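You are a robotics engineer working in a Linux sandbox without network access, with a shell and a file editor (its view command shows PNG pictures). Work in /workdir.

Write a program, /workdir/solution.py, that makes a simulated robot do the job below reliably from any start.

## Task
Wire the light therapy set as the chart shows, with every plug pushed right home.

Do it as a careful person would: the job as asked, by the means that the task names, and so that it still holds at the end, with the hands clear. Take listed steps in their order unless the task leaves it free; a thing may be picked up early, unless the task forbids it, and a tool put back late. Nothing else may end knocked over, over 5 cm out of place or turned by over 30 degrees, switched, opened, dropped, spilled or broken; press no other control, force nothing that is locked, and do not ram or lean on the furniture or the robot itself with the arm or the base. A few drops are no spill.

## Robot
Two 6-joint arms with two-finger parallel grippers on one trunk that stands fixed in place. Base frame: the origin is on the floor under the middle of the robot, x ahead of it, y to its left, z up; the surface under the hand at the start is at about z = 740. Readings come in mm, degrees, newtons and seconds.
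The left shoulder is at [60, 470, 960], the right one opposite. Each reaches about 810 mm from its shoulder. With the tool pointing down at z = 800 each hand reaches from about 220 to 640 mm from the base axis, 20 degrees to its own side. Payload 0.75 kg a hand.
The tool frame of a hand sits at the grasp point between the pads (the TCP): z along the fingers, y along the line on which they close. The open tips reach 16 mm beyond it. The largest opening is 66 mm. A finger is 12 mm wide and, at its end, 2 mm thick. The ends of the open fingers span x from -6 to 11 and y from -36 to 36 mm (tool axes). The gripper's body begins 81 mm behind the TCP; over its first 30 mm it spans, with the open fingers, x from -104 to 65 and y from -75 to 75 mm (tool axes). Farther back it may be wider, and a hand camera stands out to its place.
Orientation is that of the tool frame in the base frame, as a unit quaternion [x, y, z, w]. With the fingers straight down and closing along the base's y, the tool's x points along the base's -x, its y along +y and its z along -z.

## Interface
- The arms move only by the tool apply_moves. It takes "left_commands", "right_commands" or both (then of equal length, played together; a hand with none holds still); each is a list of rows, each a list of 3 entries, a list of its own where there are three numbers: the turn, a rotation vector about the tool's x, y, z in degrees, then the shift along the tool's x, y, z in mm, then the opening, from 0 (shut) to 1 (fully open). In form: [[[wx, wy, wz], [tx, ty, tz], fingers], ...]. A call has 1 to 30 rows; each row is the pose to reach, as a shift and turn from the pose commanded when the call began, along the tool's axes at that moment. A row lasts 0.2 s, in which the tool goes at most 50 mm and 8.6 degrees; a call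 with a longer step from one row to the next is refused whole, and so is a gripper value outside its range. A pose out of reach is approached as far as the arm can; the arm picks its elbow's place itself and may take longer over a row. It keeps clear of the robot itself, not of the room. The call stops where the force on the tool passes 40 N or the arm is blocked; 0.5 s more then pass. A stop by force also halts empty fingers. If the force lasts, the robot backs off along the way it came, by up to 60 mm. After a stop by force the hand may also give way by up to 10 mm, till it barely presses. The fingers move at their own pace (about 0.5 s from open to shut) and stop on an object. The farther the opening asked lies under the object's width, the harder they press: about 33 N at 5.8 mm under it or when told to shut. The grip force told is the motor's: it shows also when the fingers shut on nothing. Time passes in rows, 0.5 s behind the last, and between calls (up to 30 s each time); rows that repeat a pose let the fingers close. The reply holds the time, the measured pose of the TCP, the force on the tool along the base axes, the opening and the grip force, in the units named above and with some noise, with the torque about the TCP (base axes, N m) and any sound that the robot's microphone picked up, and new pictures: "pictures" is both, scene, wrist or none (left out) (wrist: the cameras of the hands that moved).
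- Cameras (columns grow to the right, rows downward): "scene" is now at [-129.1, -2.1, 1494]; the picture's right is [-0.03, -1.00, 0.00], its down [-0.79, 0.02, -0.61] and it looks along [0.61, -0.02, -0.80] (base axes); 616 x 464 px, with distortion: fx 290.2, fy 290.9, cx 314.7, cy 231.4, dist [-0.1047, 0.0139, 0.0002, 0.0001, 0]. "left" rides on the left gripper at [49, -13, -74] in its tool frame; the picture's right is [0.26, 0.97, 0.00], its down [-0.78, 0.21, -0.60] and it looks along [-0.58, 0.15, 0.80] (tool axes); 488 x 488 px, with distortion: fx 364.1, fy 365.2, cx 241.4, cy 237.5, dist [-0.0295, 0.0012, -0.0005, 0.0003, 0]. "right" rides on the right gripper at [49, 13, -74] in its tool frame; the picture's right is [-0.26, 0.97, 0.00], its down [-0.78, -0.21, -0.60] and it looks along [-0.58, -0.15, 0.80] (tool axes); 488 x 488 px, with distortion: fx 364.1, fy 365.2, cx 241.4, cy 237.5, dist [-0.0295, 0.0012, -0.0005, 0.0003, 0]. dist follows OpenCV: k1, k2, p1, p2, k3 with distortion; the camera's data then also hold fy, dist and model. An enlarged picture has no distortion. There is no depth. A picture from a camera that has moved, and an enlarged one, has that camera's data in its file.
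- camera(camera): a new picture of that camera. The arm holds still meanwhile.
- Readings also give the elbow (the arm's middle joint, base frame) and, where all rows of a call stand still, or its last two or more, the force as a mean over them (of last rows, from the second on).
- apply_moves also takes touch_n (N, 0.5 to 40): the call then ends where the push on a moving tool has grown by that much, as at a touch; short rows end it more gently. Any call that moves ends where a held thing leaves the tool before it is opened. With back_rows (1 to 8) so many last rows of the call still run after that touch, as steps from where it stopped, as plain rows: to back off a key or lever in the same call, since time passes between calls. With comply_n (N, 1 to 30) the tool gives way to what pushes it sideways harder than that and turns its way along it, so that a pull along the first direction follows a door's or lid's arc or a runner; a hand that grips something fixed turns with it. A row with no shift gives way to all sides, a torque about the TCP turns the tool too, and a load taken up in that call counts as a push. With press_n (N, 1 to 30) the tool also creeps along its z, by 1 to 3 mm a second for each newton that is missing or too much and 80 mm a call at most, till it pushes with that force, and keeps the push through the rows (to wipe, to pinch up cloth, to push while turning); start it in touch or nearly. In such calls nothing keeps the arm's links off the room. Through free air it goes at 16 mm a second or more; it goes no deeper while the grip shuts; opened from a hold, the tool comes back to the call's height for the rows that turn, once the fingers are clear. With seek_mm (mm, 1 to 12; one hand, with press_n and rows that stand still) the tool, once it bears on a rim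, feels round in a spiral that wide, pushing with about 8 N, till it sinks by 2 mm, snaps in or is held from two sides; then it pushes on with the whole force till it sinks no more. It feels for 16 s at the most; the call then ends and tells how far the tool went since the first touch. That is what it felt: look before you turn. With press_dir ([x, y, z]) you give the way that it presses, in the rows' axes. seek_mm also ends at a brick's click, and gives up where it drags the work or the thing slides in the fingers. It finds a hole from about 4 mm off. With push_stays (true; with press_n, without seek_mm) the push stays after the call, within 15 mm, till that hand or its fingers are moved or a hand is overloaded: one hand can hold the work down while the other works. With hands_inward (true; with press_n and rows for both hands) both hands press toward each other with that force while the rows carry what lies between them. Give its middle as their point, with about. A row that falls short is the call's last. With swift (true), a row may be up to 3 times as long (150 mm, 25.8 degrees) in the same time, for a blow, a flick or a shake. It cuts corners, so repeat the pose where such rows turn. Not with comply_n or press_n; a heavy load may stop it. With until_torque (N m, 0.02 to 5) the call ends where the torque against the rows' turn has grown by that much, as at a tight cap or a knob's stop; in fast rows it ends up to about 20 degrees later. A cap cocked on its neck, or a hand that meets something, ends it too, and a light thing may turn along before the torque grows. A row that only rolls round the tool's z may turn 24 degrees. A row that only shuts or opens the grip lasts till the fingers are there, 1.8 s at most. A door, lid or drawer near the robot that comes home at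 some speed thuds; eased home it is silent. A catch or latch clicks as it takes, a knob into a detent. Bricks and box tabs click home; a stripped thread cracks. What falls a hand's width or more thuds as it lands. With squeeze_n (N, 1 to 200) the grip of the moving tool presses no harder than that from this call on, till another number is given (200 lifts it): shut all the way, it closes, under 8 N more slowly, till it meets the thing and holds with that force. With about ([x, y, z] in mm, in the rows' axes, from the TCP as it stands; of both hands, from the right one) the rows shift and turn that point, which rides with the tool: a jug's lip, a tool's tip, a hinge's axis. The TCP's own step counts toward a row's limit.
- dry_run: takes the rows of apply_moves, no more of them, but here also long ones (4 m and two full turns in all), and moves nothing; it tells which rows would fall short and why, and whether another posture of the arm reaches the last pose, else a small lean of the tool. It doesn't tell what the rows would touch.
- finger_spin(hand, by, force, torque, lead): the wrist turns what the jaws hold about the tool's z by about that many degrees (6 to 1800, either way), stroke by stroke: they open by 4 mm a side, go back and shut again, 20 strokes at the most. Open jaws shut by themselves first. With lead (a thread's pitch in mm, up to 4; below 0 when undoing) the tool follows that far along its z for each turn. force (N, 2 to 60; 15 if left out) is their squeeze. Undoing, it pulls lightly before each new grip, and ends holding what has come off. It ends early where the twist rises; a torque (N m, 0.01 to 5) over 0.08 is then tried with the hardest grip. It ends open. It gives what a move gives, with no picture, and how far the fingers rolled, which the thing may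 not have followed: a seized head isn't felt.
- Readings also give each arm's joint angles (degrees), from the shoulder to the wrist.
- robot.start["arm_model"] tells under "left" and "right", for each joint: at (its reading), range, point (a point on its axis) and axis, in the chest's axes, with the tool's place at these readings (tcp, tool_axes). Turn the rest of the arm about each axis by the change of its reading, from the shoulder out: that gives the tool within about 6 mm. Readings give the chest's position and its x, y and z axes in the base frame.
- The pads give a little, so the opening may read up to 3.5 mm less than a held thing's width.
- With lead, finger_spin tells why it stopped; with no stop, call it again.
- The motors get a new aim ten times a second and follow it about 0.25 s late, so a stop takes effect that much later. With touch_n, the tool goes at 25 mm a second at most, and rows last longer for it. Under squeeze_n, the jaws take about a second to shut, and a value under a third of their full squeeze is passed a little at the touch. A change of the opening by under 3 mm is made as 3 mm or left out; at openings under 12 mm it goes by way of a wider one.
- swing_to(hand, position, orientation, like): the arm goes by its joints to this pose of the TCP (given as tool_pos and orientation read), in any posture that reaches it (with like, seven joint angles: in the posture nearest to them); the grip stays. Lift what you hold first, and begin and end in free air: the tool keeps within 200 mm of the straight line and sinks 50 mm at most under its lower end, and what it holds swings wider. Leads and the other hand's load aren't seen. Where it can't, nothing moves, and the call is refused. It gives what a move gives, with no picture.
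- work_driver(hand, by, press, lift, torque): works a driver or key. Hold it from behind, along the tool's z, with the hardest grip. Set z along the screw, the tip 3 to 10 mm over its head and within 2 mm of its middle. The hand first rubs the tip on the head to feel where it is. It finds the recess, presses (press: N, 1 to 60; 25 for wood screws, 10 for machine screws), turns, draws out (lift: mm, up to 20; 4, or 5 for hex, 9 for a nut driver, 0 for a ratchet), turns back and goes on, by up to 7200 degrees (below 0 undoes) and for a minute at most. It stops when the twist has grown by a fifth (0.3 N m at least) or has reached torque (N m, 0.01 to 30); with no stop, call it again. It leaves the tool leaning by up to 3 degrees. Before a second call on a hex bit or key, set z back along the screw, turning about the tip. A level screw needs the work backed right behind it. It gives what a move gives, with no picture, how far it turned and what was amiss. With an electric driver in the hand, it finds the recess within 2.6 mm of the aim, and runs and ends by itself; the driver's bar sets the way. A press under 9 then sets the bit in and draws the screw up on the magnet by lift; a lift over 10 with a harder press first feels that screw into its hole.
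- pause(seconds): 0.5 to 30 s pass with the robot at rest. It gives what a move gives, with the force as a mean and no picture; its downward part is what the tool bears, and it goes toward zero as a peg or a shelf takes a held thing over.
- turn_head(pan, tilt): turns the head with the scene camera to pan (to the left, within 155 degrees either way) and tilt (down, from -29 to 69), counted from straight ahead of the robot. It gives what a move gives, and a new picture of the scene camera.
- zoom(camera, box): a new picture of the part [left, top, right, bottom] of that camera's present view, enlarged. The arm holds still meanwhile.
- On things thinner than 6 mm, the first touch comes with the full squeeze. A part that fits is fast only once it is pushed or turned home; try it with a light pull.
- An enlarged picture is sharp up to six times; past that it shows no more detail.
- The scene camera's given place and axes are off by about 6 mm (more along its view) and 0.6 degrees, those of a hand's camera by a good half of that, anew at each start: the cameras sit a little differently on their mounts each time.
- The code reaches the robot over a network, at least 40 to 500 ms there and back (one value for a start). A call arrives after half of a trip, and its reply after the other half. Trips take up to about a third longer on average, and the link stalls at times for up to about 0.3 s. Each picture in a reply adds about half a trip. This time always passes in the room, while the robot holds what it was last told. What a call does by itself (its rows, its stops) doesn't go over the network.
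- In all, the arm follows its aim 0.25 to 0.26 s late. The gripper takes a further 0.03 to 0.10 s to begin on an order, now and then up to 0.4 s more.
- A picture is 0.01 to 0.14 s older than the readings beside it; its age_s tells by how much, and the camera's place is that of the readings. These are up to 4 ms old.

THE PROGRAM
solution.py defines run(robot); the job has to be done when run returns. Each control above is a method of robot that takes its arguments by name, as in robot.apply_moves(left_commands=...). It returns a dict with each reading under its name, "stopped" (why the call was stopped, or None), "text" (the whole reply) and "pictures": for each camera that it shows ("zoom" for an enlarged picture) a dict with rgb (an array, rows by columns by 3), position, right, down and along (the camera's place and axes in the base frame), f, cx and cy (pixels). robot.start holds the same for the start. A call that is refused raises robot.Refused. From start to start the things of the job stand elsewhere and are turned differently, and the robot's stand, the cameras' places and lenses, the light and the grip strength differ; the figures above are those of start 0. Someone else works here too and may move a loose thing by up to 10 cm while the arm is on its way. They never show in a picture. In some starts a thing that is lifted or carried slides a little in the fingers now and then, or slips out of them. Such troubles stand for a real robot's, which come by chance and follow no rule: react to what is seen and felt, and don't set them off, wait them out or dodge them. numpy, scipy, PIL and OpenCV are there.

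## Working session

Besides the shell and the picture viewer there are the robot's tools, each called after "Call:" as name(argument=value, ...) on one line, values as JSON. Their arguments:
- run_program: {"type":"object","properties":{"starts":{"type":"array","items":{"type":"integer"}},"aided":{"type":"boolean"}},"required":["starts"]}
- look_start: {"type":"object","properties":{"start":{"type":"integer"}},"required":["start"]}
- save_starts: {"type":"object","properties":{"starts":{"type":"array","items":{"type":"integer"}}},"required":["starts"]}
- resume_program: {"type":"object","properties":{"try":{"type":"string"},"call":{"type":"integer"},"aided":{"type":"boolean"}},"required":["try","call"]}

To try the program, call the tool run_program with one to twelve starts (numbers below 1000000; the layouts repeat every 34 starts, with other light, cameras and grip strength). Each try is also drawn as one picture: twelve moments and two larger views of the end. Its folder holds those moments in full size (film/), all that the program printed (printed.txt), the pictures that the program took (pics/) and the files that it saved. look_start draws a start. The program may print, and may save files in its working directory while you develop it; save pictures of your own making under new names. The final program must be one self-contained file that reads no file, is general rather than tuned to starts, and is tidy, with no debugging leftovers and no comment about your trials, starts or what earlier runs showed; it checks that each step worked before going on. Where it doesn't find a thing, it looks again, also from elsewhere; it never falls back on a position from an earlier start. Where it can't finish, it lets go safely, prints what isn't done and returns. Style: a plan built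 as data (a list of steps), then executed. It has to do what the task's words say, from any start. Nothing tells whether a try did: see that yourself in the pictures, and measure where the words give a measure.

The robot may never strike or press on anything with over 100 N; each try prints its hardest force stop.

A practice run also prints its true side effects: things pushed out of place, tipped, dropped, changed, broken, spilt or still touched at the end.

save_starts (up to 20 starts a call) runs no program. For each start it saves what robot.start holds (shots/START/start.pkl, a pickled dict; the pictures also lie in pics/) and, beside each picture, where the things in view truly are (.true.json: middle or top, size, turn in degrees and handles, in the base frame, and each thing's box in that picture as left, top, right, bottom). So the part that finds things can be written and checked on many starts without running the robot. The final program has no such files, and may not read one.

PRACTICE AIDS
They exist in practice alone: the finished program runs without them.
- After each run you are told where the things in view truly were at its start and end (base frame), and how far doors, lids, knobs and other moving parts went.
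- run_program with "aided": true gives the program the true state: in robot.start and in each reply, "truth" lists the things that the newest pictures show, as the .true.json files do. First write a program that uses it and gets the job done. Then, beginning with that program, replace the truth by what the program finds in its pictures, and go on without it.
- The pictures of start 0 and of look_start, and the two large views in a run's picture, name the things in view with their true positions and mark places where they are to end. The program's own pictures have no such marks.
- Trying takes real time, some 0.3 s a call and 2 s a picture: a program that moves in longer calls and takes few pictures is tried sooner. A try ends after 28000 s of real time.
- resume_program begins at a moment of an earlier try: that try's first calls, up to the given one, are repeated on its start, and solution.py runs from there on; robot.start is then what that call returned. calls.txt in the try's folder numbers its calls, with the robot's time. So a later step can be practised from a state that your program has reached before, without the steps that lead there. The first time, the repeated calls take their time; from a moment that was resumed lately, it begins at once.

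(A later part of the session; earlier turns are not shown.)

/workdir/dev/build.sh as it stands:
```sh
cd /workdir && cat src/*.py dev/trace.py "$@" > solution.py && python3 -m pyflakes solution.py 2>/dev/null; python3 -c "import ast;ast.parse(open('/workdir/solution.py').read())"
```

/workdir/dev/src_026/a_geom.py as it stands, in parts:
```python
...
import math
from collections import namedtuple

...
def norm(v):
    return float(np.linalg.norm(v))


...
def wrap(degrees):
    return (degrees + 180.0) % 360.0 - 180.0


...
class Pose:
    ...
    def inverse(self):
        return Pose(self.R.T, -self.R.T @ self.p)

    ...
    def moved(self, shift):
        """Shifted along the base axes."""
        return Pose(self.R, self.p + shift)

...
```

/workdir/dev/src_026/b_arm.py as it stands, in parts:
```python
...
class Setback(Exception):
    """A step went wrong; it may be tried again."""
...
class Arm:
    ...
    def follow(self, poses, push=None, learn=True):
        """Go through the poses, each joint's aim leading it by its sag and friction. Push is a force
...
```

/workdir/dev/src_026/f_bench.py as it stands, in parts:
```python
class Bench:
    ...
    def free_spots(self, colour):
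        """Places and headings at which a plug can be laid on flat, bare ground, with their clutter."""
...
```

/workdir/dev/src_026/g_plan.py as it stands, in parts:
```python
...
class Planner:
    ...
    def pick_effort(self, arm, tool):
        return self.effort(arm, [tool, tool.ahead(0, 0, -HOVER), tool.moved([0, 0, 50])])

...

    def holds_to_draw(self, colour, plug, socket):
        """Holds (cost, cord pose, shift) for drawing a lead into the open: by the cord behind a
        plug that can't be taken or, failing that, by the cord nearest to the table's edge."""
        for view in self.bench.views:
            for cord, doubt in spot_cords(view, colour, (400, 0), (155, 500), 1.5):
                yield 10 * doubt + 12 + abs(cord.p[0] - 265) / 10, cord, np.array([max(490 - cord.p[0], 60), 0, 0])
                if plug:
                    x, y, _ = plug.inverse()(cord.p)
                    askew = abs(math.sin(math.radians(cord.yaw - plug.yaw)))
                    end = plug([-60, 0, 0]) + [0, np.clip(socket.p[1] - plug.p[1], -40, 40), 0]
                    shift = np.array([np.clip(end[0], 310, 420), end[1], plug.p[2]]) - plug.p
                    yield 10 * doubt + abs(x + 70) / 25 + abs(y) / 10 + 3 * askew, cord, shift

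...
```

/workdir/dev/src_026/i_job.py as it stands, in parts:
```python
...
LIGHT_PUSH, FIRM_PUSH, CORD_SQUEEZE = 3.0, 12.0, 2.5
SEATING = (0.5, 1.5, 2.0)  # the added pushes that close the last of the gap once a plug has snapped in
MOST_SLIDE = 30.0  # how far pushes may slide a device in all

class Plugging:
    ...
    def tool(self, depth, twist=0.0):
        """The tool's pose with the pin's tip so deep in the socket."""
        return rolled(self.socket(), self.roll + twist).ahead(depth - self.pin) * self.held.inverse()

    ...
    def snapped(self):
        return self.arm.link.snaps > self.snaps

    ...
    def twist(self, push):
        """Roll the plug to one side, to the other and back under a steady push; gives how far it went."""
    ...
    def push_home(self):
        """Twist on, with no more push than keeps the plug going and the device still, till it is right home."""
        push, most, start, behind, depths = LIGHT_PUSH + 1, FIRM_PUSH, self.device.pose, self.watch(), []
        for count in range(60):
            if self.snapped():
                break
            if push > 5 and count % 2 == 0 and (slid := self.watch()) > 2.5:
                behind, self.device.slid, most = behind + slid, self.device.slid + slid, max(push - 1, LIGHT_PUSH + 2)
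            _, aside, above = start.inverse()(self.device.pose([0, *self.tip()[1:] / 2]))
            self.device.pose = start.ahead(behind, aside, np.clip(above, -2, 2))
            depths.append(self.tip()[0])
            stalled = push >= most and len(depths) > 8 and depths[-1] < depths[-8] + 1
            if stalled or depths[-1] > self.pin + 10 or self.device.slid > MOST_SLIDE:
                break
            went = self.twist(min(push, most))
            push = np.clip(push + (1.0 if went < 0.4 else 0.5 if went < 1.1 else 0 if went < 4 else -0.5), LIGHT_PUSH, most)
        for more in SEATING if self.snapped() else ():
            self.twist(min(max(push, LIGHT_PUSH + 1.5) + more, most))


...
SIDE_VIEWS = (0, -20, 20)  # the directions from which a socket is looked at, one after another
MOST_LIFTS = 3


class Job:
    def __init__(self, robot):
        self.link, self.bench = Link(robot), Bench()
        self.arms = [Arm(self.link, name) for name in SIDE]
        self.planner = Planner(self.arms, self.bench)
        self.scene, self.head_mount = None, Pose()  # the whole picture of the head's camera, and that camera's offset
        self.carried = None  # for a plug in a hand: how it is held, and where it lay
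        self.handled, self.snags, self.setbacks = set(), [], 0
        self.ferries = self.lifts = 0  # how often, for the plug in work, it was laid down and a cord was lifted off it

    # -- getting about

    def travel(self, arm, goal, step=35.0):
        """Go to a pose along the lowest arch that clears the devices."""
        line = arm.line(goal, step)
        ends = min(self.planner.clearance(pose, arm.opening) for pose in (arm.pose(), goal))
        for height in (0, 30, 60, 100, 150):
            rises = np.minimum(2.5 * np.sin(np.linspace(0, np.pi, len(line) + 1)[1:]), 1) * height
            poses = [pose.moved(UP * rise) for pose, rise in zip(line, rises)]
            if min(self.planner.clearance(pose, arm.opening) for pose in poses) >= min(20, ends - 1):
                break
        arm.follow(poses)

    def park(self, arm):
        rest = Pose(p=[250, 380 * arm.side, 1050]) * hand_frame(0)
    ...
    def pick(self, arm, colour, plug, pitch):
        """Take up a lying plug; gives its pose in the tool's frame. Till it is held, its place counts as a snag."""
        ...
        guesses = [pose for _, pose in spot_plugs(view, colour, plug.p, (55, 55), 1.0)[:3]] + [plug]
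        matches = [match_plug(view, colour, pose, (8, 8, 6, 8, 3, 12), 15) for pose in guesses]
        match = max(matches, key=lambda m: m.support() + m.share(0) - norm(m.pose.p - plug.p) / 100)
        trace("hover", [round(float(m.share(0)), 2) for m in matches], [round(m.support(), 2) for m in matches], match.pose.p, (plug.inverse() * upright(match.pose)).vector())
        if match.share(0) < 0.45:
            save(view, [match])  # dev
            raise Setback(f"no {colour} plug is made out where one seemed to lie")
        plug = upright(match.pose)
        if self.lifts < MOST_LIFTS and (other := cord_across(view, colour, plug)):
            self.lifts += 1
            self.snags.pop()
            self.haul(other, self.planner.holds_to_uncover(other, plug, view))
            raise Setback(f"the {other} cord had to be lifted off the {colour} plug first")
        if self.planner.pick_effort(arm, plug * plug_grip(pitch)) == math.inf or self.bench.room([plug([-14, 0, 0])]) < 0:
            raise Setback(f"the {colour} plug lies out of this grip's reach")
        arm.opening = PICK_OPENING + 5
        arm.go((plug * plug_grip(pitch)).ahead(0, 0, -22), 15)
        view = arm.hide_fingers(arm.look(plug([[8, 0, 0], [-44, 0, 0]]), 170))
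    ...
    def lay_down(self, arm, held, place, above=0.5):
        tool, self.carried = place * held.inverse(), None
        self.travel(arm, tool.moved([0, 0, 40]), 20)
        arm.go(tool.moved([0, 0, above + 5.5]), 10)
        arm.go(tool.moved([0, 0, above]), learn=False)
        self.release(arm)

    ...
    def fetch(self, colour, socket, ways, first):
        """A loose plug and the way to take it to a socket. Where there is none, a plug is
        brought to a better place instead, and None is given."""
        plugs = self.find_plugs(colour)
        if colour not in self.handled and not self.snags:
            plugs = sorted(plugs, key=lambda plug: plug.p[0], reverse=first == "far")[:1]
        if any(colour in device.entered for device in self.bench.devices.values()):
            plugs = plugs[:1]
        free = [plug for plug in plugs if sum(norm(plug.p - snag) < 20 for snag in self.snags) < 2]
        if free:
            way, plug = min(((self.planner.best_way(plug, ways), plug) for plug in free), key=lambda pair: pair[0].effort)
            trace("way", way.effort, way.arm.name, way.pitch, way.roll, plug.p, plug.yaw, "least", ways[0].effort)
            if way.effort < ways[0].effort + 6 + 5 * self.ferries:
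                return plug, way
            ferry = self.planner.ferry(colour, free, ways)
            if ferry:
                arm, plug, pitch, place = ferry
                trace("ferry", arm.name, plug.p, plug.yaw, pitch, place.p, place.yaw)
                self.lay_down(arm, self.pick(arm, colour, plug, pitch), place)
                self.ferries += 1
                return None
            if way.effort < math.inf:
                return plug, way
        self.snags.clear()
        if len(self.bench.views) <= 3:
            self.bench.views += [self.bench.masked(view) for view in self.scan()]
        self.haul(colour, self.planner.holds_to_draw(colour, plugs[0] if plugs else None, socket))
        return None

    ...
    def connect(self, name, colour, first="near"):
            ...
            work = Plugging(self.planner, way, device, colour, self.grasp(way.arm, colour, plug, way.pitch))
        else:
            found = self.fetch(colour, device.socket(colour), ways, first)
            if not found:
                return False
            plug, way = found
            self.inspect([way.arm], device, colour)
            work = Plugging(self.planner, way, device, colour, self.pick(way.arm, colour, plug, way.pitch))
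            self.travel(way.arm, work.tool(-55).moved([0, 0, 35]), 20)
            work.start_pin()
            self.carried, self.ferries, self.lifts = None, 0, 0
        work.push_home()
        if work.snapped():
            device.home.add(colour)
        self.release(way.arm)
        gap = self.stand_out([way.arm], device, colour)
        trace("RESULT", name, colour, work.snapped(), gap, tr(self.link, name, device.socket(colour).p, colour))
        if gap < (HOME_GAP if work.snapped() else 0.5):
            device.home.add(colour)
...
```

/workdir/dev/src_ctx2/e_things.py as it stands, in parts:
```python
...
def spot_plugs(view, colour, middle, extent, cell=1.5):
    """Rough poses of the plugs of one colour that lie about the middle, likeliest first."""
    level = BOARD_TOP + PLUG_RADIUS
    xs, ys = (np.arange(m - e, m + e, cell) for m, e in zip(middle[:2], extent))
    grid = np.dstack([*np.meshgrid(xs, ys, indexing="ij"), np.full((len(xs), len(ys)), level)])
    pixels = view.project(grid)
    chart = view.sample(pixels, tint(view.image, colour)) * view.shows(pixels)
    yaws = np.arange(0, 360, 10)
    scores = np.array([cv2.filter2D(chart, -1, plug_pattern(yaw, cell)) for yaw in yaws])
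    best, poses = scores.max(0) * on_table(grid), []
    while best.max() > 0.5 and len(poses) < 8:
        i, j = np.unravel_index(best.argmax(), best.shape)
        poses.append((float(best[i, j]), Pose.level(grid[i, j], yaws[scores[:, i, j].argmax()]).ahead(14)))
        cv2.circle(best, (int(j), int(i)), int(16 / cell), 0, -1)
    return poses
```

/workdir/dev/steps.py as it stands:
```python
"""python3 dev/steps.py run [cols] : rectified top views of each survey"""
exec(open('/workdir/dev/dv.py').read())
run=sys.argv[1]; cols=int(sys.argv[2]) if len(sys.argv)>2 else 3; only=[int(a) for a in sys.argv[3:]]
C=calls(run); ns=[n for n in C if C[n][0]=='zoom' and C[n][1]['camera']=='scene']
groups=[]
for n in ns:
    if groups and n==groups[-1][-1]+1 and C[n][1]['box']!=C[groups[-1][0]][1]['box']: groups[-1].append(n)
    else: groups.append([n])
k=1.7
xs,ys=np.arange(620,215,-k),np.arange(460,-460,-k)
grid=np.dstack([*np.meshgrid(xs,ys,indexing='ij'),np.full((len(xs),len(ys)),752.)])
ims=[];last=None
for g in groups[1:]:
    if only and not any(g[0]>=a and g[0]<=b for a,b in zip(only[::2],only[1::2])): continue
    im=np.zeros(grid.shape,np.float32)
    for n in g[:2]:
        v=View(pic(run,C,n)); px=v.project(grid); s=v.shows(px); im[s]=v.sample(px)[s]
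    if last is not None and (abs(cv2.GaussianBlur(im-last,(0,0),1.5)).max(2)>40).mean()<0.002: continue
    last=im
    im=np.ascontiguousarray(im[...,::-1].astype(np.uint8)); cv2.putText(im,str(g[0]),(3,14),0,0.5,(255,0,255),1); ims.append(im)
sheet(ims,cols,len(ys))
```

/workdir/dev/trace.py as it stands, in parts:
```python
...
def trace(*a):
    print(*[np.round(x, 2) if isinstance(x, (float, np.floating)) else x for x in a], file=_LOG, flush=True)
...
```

```bash
cd /workdir && python3 - <<'E'
import re
p='src/i_job.py'; s=open(p).read()
s=s.replace("""SEATING = (0.5, 1.5, 2.0)  # the added pushes that close the last of the gap once a plug has snapped in
""","""SEATING_PUSH = 5.0, 6.5  # the least and most that close the last of the gap once a plug has snapped in
""")
s=s.replace("""        for more in SEATING if self.snapped() else ():
            self.twist(min(max(push, LIGHT_PUSH + 1.5) + more, most))
""","""        if self.snapped():
            self.twist(np.clip(min(push + 0.5, most), *SEATING_PUSH))
""")
s=s.replace("""MOST_LIFTS = 3
""","""MOST_LIFTS = 3
HELD_BACK = 14.0  # a hand that ends so far beside its aim is being pulled by a cord
""")
s=s.replace("""        self.ferries = self.lifts = 0  # how often, for the plug in work, it was laid down and a cord was lifted off it
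""","""        self.tries = Counter()  # how often the plug in work was ferried, uncovered and held back
""")
s=s.replace('self.lifts < MOST_LIFTS','self.tries["uncovered"] < MOST_LIFTS').replace('self.lifts += 1','self.tries["uncovered"] += 1')
s=s.replace('5 * self.ferries','5 * self.tries["ferried"]').replace('self.ferries += 1','self.tries["ferried"] += 1')
s=s.replace("self.carried, self.ferries, self.lifts = None, 0, 0","self.carried, self.tries = None, Counter()")
s=s.replace('''    def travel(self, arm, goal, step=35.0):
        """Go to a pose along the lowest arch that clears the devices."""
''','''    def route(self, arm, goal, step):
        """The poses along the lowest arch to a goal that clears the devices."""
''')
s=s.replace('''                break
        arm.follow(poses)
''','''                break
        return poses

    def travel(self, arm, goal, step=35.0):
        arm.follow(self.route(arm, goal, step))

    def carry(self, arm, colour, goal):
        """Travel with a plug, feeling after each step whether a cord holds the hand back.
        If one does, go back a little and choose a spot there at which to lay the plug down."""
        held, place = self.carried
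        poses = [arm.pose()] + self.route(arm, goal, 20)
        for count, pose in enumerate(poses[1:], 1):
            arm.follow([pose], learn=False)
            trace("carry", count, pose.p, pose.p - arm.pose().p)
            if norm((pose.p - arm.pose().p)[:2]) > HELD_BACK + 6 * self.tries["held back"]:
                arm.follow(poses[:count][:-4:-1], learn=False)
                self.tries["held back"] += 1
                self.carried = held, self.planner.spot_under(arm, colour, held) or place
                raise Setback(f"a cord holds the {colour} plug back")
''')
s=s.replace('''                self.lay_down(arm, self.pick(arm, colour, plug, pitch), place)
''','''                held = self.pick(arm, colour, plug, pitch)
                self.carry(arm, colour, (place * held.inverse()).moved([0, 0, 40]))
                self.lay_down(arm, held, place)
''')
s=s.replace("self.travel(way.arm, work.tool(-55).moved([0, 0, 35]), 20)","self.carry(way.arm, colour, work.tool(-55).moved([0, 0, 35]))")
s=s.replace("# for a plug in a hand: how it is held, and where it lay","# for a plug in a hand: how it is held, and where it can be put back")
open(p,'w').write(s)
p='src/g_plan.py'; s=open(p).read()
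s=s.replace('''    def holds_to_draw(''','''    def spot_under(self, arm, colour, held):
        """The free spot close under a held plug at which it is most easily laid down, or None."""
        plug = arm.pose() * held
        near = [(cost + norm((place.p - plug.p)[:2]) / 15 + abs(wrap(place.yaw - plug.yaw)) / 30, place)
                for cost, place in self.bench.free_spots(colour) if norm((place.p - plug.p)[:2]) < 70]
        costs = [(cost + self.pick_effort(arm, place * held.inverse()) / 2, place) for cost, place in near]
        cost, place = min(costs, key=lambda pair: pair[0], default=(math.inf, None))
        return place if cost < math.inf else None

    def holds_to_draw(''')
open(p,'w').write(s)
E
grep -n "import" src/a_geom.py; sed -i 's/from collections import namedtuple/from collections import Counter, namedtuple/' src/a_geom.py; grep -n "ferries\|lifts" src/*.py dev/trace.py; cat dev/trace.py; grep -v leads runs/026_start93/trace.txt | grep -A45 "STEP connect ('red panel'" | head -80 | cut -c1-220
```

```text
1:import contextlib
2:import itertools
3:import math
4:from collections import namedtuple
6:import cv2
7:import numpy as np
8:from scipy.optimize import least_squares
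9:from scipy.spatial.transform import Rotation

import pickle, time
np.set_printoptions(suppress=True, linewidth=220, precision=2)
_LOG = open("trace.txt", "w"); _N = [0]
def trace(*a):
    print(*[np.round(x, 2) if isinstance(x, (float, np.floating)) else x for x in a], file=_LOG, flush=True)
def record(name, arguments, reply):
    _N[0] += 1
    r = dict(reply); r["pictures"] = {k: {a: b for a, b in p.items() if a != "rgb"} for k, p in reply.get("pictures", {}).items()}
    for k, p in reply.get("pictures", {}).items():
        cv2.imwrite(f"v{_N[0]:04d}_{k}.jpg", p["rgb"][..., ::-1], [cv2.IMWRITE_JPEG_QUALITY, 97])
    with open("calls.pkl", "ab") as f: pickle.dump((_N[0], name, arguments, r), f)
    skip = ("clock", "left_", "right_", "chest", "head", "left joints", "right joints", "taken")
    extra = [l for l in reply["text"].split("\n") if not l.startswith(skip) and "times; it has" not in l and l]
    if extra or reply["stopped"]: trace(f"  #{_N[0]} {name}", reply["stopped"], extra)
def save(v, ms):
    im = np.ascontiguousarray(v.image[..., ::-1].astype(np.uint8))
    for m in ms:
        for p, a, o in zip(m.pixels, m.agree, m.open):
            if o: cv2.circle(im, tuple(np.round(p * 16).astype(int)), 14, (0, 255, 0) if a > .5 else (255, 0, 255), -1, cv2.LINE_AA, 4)
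    cv2.imwrite(f"s{_N[0]:04d}.jpg", im); trace(f"  [s{_N[0]:04d}]")
def tr(link, name, p, colour):
    return [(t['name'][:10], [int(c) for c in t['centre']]) for t in link.last.get('truth', []) if 'centre' in t and ((t['name'] == colour + ' plug' and norm(t['centre'] - p) < 60) or all(w in t['name'] for w in name.split()))]
def dump(job, step):
    st = dict(arms=[{k: getattr(a, k) for k in ("offsets", "mount", "bias", "friction", "aim", "aim_known", "opening")} for a in job.arms],
              devices={n: (d.pose and (d.pose.R, d.pose.p), d.entered, d.home) for n, d in job.bench.devices.items()}, handled=job.handled, head=(job.head_mount.R, job.head_mount.p), snaps=job.link.snaps,
              step=(step.action.__name__, step.arguments))
    with open("states.pkl", "ab") as f: pickle.dump((_N[0], st), f)
def resume(job, plan): return plan
STEP connect ('red panel', 'red', 'near') 331 614.0
survey controller 1 (array([522.96,  45.35, 740.  ]), 14.1, np.float64(0.83))
survey blue panel 1 (array([525.72, 251.49, 740.  ]), 26.1, np.float64(0.77))
survey red panel 1 (array([ 532.93, -149.18,  740.  ]), 4.6, np.float64(0.78))
survey timer 1 (array([ 538.75, -317.25,  740.  ]), -4.3, np.float64(0.86))
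survey power pack 1 (array([553.66, 398.7 , 740.  ]), 18.3, np.float64(0.78))
  candidate red 1.17 [347.49  99.45 756.5 ] -89.27
  candidate red 0.93 [324.22  97.48 756.5 ] -77.85
  candidate red 0.77 [343.15 141.56 756.5 ] 99.93
way inf right 30 -8 [347.49  99.45 756.5 ] -89.27 least 1.11
ferry left [347.49  99.45 756.5 ] -89.27 20 [330.    0.  756.5] 0.0
hover [0.98, 0.78, 0.86, 0.97] [0.93, 0.78, 0.75, 0.93] [348.27  94.39 756.14] [ 5.06  0.72 -0.36  0.    0.31 -0.36]
close 0.95 [348.6   95.06 757.3 ] [-0.66  0.33  1.15 -0.    0.4   0.1 ]
  [s0339]
down -9.28 [-0.08  0.48  0.79] [-4.5, 5.3, 3.5]
shut 13.3 [ 1.63 -0.    0.85]
STEP connect ('red panel', 'red', 'near') 350 646.4
survey controller 1 (array([522.97,  45.26, 740.  ]), 14.1, np.float64(0.83))
survey blue panel 1 (array([525.76, 251.31, 740.  ]), 26.3, np.float64(0.76))
survey red panel 1 (array([ 532.93, -149.18,  740.  ]), 4.6, np.float64(0.78))
survey timer 1 (array([ 538.77, -317.26,  740.  ]), -4.3, np.float64(0.86))
survey power pack 1 (array([553.66, 398.68, 740.  ]), 18.3, np.float64(0.77))
  candidate red 1.16 [366.61  27.67 756.5 ] -1.35
  candidate red 0.93 [362.4   53.36 756.5 ] 19.63
  candidate red 0.91 [227.03  22.51 756.5 ] -176.98
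  candidate red 0.83 [315.72  33.41 756.5 ] 9.96
way 1.31 right 30 -8 [366.61  27.67 756.5 ] -1.35 least 1.11
inspect red panel 0.79 [ 0.47 -0.17  0.47  0.03 -0.06  0.16] [ 533.42 -149.32  740.47]
hover [0.72, 0.73, 0.58, 0.72] [0.7, 0.7, 0.57, 0.7] [368.16  26.2  754.53] [ 1.58 -1.44 -1.97 -0.01  0.77  1.47]
close 0.7 [365.63  26.82 756.55] [-2.56  0.63  1.99  0.02  2.48 -0.48]
  [s0361]
SETBACK something lies under the fingers
STEP connect ('red panel', 'red', 'near') 363 661.5
survey controller 1 (array([522.97,  45.29, 740.  ]), 14.1, np.float64(0.83))
survey blue panel 1 (array([525.76, 251.39, 740.  ]), 26.2, np.float64(0.76))
survey red panel 1 (array([ 532.93, -149.18,  740.  ]), 4.6, np.float64(0.78))
survey timer 1 (array([ 538.75, -317.24,  740.  ]), -4.3, np.float64(0.85))
survey power pack 1 (array([553.64, 398.69, 740.  ]), 18.3, np.float64(0.77))
  candidate red 1.18 [366.83  26.54 756.5 ] -2.81
  candidate red 1.14 [363.26  51.14 756.5 ] 11.9
  candidate red 0.86 [231.76  21.68 747.5 ] -170.76
  candidate red 0.82 [313.11  34.17 756.5 ] 9.76
way 1.23 right 30 -8 [363.26  51.14 756.5 ] 11.9 least 1.11
inspect red panel 0.8 [ 0.58 -0.59  0.28  0.02 -0.07  0.01] [ 533.56 -149.72  740.28]
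hover [0.82, 0.88, 0.75, 0.88] [0.76, 0.83, 0.69, 0.83] [365.67  50.55 755.41] [ 2.23 -1.08 -1.09  0.01 -0.72  0.82]
close 0.83 [364.13  50.55 756.72] [-1.49  0.34  1.33 -0.    0.54 -0.08]
  [s0374]
down -9.23 [-0.4   0.44  1.29] [-4.0, -8.1, 3.4]
down -1.27 [ 0.54 -0.51  0.79] [-3.9, -10.7, 2.8]
shut 13.8 [0.96 0.   0.51]
  #381 apply_moves stopped in row 12 (right hand): the force on the tool passed its limit at 40 N (the readings are from after the stop); the commanded pose is now the measured one ['stops so far: 1, the hardest at 40 N'
SETBACK the right arm did not get where it was sent
  #382 apply_moves None ['stops so far: 1, the hardest at 40 N']
  #383 apply_moves None ['stops so far: 1, the hardest at 40 N']
  #384 apply_moves None ['stops so far: 1, the hardest at 40 N']
  #385 apply_moves None ['stops so far: 1, the hardest at 40 N']
  #386 apply_moves None ['stops so far: 1, the hardest at 40 N']
  #387 apply_moves None ['stops so far: 1, the hardest at 40 N']
  #388 apply_moves None ['stops so far: 1, the hardest at 40 N']
STEP connect ('red panel', 'red', 'near') 388 695.6
  #389 apply_moves None ['stops so far: 1, the hardest at 40 N']
  #390 apply_moves None ['stops so far: 1, the hardest at 40 N']
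  #391 swing_to None ['stops so far: 1, the hardest at 40 N']
survey controller 2 (array([508.93,   2.  , 740.  ]), 31.6, np.float64(0.79))
survey blue panel 2 (array([519.93, 199.95, 740.  ]), 54.8, np.float64(0.78))
survey red panel 1 (array([ 533.12, -149.87,  740.  ]), 4.6, np.float64(0.73))
survey timer 1 (array([ 538.78, -317.28,  740.  ]), -4.3, np.float64(0.86))
survey power pack 1 (array([553.59, 398.65, 740.  ]), 18.3, np.float64(0.76))
  candidate red 1.28 [379.77  50.48 756.5 ] 21.04
  candidate red 0.82 [390.28 -48.05 756.5 ] -3.89
  candidate red 0.8 [406.6  -57.46 756.5 ] -9.33
  candidate red 0.75 [232.06 -44.71 747.5 ] -147.86
way 1.13 right 30 -8 [379.77  50.48 756.5 ] 21.04 least 1.11
  #395 apply_moves None ['stops so far: 1, the hardest at 40 N']
inspect red panel 0.8 [0.33 0.   0.36 0.05 0.02 0.35] [ 533.44 -149.84  740.36]
  #397 apply_moves None ['stops so far: 1, the hardest at 40 N']
hover [0.94, 0.8, 0.77, 0.93] [0.87, 0.76, 0.7, 0.86] [379.96  50.32 758.37] [ 0.11 -0.22  1.88  0.04 -2.95  1.59]
  #399 apply_moves None ['stops so far: 1, the hardest at 40 N']
close 0.95 [379.1   50.27 759.55] [-0.75  0.29  1.22  0.03 -2.09  0.42]
  [s0400]
```

```bash
cd /workdir && python3 dev/resume.py 026_start93 331 '[s for s in plan if s.action is Job.connect and s.arguments[1]=="red"]+plan[-1:]' && python3 -c "import ast;ast.parse(open('solution.py').read())"
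```

```text
(no output)
```

Call:
resume_program(try="026_start93", call=331, aided=true)

```text
start 93: the program ran to its end; ended at 834 s after 141 calls; force stops 0; side effects: none; picture: runs/027_start93/film.png
truly, at the start (base frame, mm): red lead middle [323.0, 244.0, 752.0]; red plug middle [302.0, 100.0, 756.0], turned -76.0 degrees; red plug middle [344.0, 100.0, 756.0], turned -6.0 degrees; yellow lead middle [323.0, -144.0, 752.0]; yellow plug middle [302.0, -8.0, 756.0], turned -174.0 degrees; yellow plug middle [344.0, -8.0, 756.0], turned -167.0 degrees; black lead middle [407.0, 244.0, 752.0]; black plug middle [386.0, 110.0, 756.0], turned -31.0 degrees; black plug middle [428.0, 110.0, 756.0], turned -110.0 degrees; blue lead middle [407.0, -144.0, 752.0]; blue plug middle [386.0, 0.0, 756.0], turned -5.0 degrees; blue plug middle [428.0, 0.0, 756.0], turned -172.0 degrees; lead board middle [365.0, 50.0, 744.0], turned -90.0 degrees; red light panel middle [571.0, -146.0, 813.0], turned -85.0 degrees; light controller middle [577.0, 60.0, 782.0], turned -76.0 degrees; session timer middle [575.0, -320.0, 782.0], turned -94.0 degrees
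truly, at the end (base frame, mm): red lead middle [389.0, -101.0, 757.0]; red plug middle [525.0, -149.0, 770.0], turned 92.0 degrees; red plug middle [534.0, -31.0, 770.0], turned -75.0 degrees; yellow lead middle [483.0, -167.0, 756.0]; yellow plug middle [513.0, 17.0, 770.0], turned -78.0 degrees; yellow plug middle [522.0, -316.0, 770.0], turned 86.0 degrees; black lead middle [401.0, 250.0, 756.0]; black plug middle [486.0, 118.0, 770.0], turned -73.0 degrees; black plug middle [536.0, 394.0, 770.0], turned -71.0 degrees; blue lead middle [450.0, 65.0, 766.0]; blue plug middle [518.0, 249.0, 770.0], turned 117.0 degrees; blue plug middle [509.0, 70.0, 770.0], turned 110.0 degrees; blue light panel middle [560.0, 270.0, 813.0], turned -64.0 degrees; session timer middle [576.0, -320.0, 782.0], turned -95.0 degrees; power pack middle [597.0, 414.0, 771.0], turned -72.0 degrees
Not done: find the devices; calibrate the arms; black plug home in the power pack; black plug home in the controller; blue plug home in the blue panel; blue plug home in the controller; yellow plug home in the controller; yellow plug home in the timer
```

```bash
cd /workdir && grep -v "leads\|^survey\|F=\| at -\|sight\|\[s0" runs/027_start93/trace.txt | cut -c1-170 | head -120; python3 dev/steps.py 027_start93
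```

```text
STEP connect ('red panel', 'red', 'near') 0 614.1
  candidate red 1.17 [347.11  98.91 756.5 ] -91.24
  candidate red 0.93 [324.21  97.41 756.5 ] -77.92
  candidate red 0.78 [343.2  141.35 756.5 ] 99.91
way inf right 30 -8 [347.11  98.91 756.5 ] -91.24 least 1.11
ferry left [347.11  98.91 756.5 ] -91.24 20 [330.    0.  756.5] 0.0
hover [0.98, 0.78, 0.86, 0.98] [0.93, 0.78, 0.75, 0.93] [348.16  94.45 756.2 ] [ 4.44  1.15 -0.3  -0.01  0.53  1.62]
close 0.96 [348.49  94.72 757.16] [-0.29  0.33  0.96 -0.    0.17  0.08]
down -9.52 [ 0.71 -1.44  1.56] [-2.7, 3.3, 2.8]
down -0.99 [-0.64 -0.08  0.23] [0.6, -2.3, 1.1]
shut 13.3 [0.05 0.   0.38]
carry 1 [344.45 108.21 807.06] [ 0.01 -0.61  1.09]
carry 2 [342.49 102.2  807.07] [ 0.02 -0.65  0.82]
carry 3 [340.53  96.19 807.08] [-0.56  0.48  1.23]
carry 4 [338.57  90.18 807.08] [0.27 0.27 1.18]
carry 5 [336.61  84.16 807.09] [-0.37  0.07  0.23]
carry 6 [334.65  78.15 807.09] [-0.93 -0.66 -0.11]
carry 7 [332.69  72.14 807.1 ] [-0.57 -0.33 -0.21]
carry 8 [330.73  66.13 807.1 ] [-0.89 -0.34 -0.42]
carry 9 [328.77  60.12 807.11] [-1.76 -0.56 -1.59]
carry 10 [326.81  54.11 807.12] [-3.61 -2.33 -1.77]
carry 11 [324.85  48.09 807.12] [-5.48 -3.3  -0.43]
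carry 12 [322.89  42.08 807.13] [-8.31 -6.03  0.08]
carry 13 [320.93  36.07 807.13] [-11.    -7.28   0.47]
carry 14 [318.97  30.06 807.14] [-13.45  -9.51   0.82]
SETBACK a cord holds the red plug back
STEP connect ('red panel', 'red', 'near') 37 661.9
  candidate red 1.27 [354.14  35.77 756.5 ] -10.78
  candidate red 0.76 [359.99  59.39 756.5 ] -14.77
way 2.09 right 30 -8 [354.14  35.77 756.5 ] -10.78 least 1.11
inspect red panel 0.82 [ 0.52 -0.67  0.28  0.03 -0.   -0.01] [ 533.51 -149.85  740.28]
hover [0.98, 0.86, 0.83, 0.98] [0.92, 0.79, 0.79, 0.92] [356.02  33.86 755.88] [ 2.2  -1.53 -0.62  0.    0.02 -0.9 ]
close 0.96 [355.52  33.94 757.16] [-0.5  -0.02  1.29 -0.   -0.07 -0.03]
down -8.41 [0.11 0.41 0.82] [-5.8, -14.3, 3.8]
shut 13.6 [ 0.5  -0.    0.43]
carry 1 [341.47  22.53 810.21] [-1.86  0.55 -1.65]
carry 2 [349.94   4.57 810.78] [-3.13  0.52 -1.49]
carry 3 [358.41 -13.39 811.34] [-1.9  -0.22 -1.83]
carry 4 [366.88 -31.35 811.9 ] [-1.96  0.06 -2.06]
carry 5 [375.34 -49.31 812.47] [-2.56  0.48 -0.57]
carry 6 [383.81 -67.27 813.03] [-3.17 -2.23 -1.03]
carry 7 [392.28 -85.23 813.59] [-1.84 -0.22 -0.82]
carry 8 [ 400.75 -103.19  814.16] [-1.47 -1.57 -1.58]
carry 9 [ 409.22 -121.15  814.72] [-2.17 -1.86 -0.72]
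carry 10 [ 417.69 -139.11  815.28] [-1.73  0.32 -1.67]
carry 11 [ 426.15 -157.07  815.85] [-2.45  1.32 -3.66]
#73 poke tip [ 0.32  0.79 -0.52] tilt [-0.43 -0.3 ] F [-13.  -8.   5.] [('red plug', [495, -151, 768]), ('red light ', [571, -146, 813])]
watch 0.55 [-0.15 -0.15  0.13  0.01  0.01  0.11]
  #82 apply_moves None ['heard: snap']
inspect red panel 0.66 [ 0.56 -0.23 -2.31  0.02 -0.04  0.05] [ 533.61 -149.29  739.85]
  gap 0.81 1.0 [1.78 0.05 0.06 0.   0.18 0.19]
RESULT red panel red True -1.78 [('red plug', [525, -149, 770]), ('red light ', [571, -146, 813])]
STEP connect ('controller', 'red', 'near') 88 742.9
  candidate red 1.26 [346.2  100.64 756.5 ] 59.16
way 4.84 right 35 -8 [346.2  100.64 756.5 ] 59.16 least 3.66
inspect controller 0.73 [ 0.3  -0.36  0.16  0.05 -0.36 -0.04] [523.33  45.09 740.16]
hover [0.98, 0.88, 0.92, 0.98] [0.9, 0.82, 0.84, 0.9] [347.64 101.39 756.26] [ 1.39 -0.86 -0.24  0.    0.04 -0.19]
close 0.97 [346.62 100.51 757.57] [-1.28  0.43  1.31 -0.    0.03  0.11]
down -8.35 [-0.65 -0.16  0.39] [-5.1, -10.1, 3.6]
shut 13.6 [-0.15 -0.    0.65]
carry 1 [344.79  64.76 811.57] [-0.28  3.02  0.2 ]
carry 2 [356.15  49.69 811.93] [-2.39  2.6   0.52]
carry 3 [367.5   34.61 812.3 ] [-0.62  2.77  0.54]
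carry 4 [378.85  19.54 812.66] [-2.55  1.46 -1.49]
carry 5 [390.21   4.46 813.03] [-0.04  1.47  1.91]
carry 6 [401.56 -10.61 813.4 ] [-1.23  1.71  0.1 ]
carry 7 [412.92 -25.68 813.76] [-0.52 -0.55 -0.51]
carry 8 [424.27 -40.76 814.13] [-0.71 -0.36  0.65]
carry 9 [435.63 -55.83 814.49] [ 1.26 -5.86 -3.14]
#121 poke tip [1.6  0.63 0.14] tilt [0.03 0.02] F [-11.  -7.   2.] [('red plug', [505, -37, 769]), ('light cont', [577, 60, 782])]
watch 0.35 [ 0.57 -0.38 -0.15  0.    0.03  0.28]
  #132 apply_moves None ['heard: snap']
inspect controller 0.85 [-0.12 -0.29 -1.31 -0.    0.33 -0.02] [523.55  45.45 740.18]
  gap 0.77 1.0 [ 0.25 -0.01 -0.15 -0.    0.21 -0.13]
RESULT controller red True -0.25 [('red plug', [534, -31, 770]), ('light cont', [577, 60, 782])]
STEP withdraw () 138 830.2
```

```bash
cd /workdir && sh dev/build.sh && python3 -c "import ast;ast.parse(open('solution.py').read())" && tail -3 solution.py | cut -c1-100 && df -h /workdir | tail -1
```

```text
              step=(step.action.__name__, step.arguments))
    with open("states.pkl", "ab") as f: pickle.dump((_N[0], st), f)
def resume(job, plan): return plan
/dev/vda        252G  2.9G   79G   4% /
```

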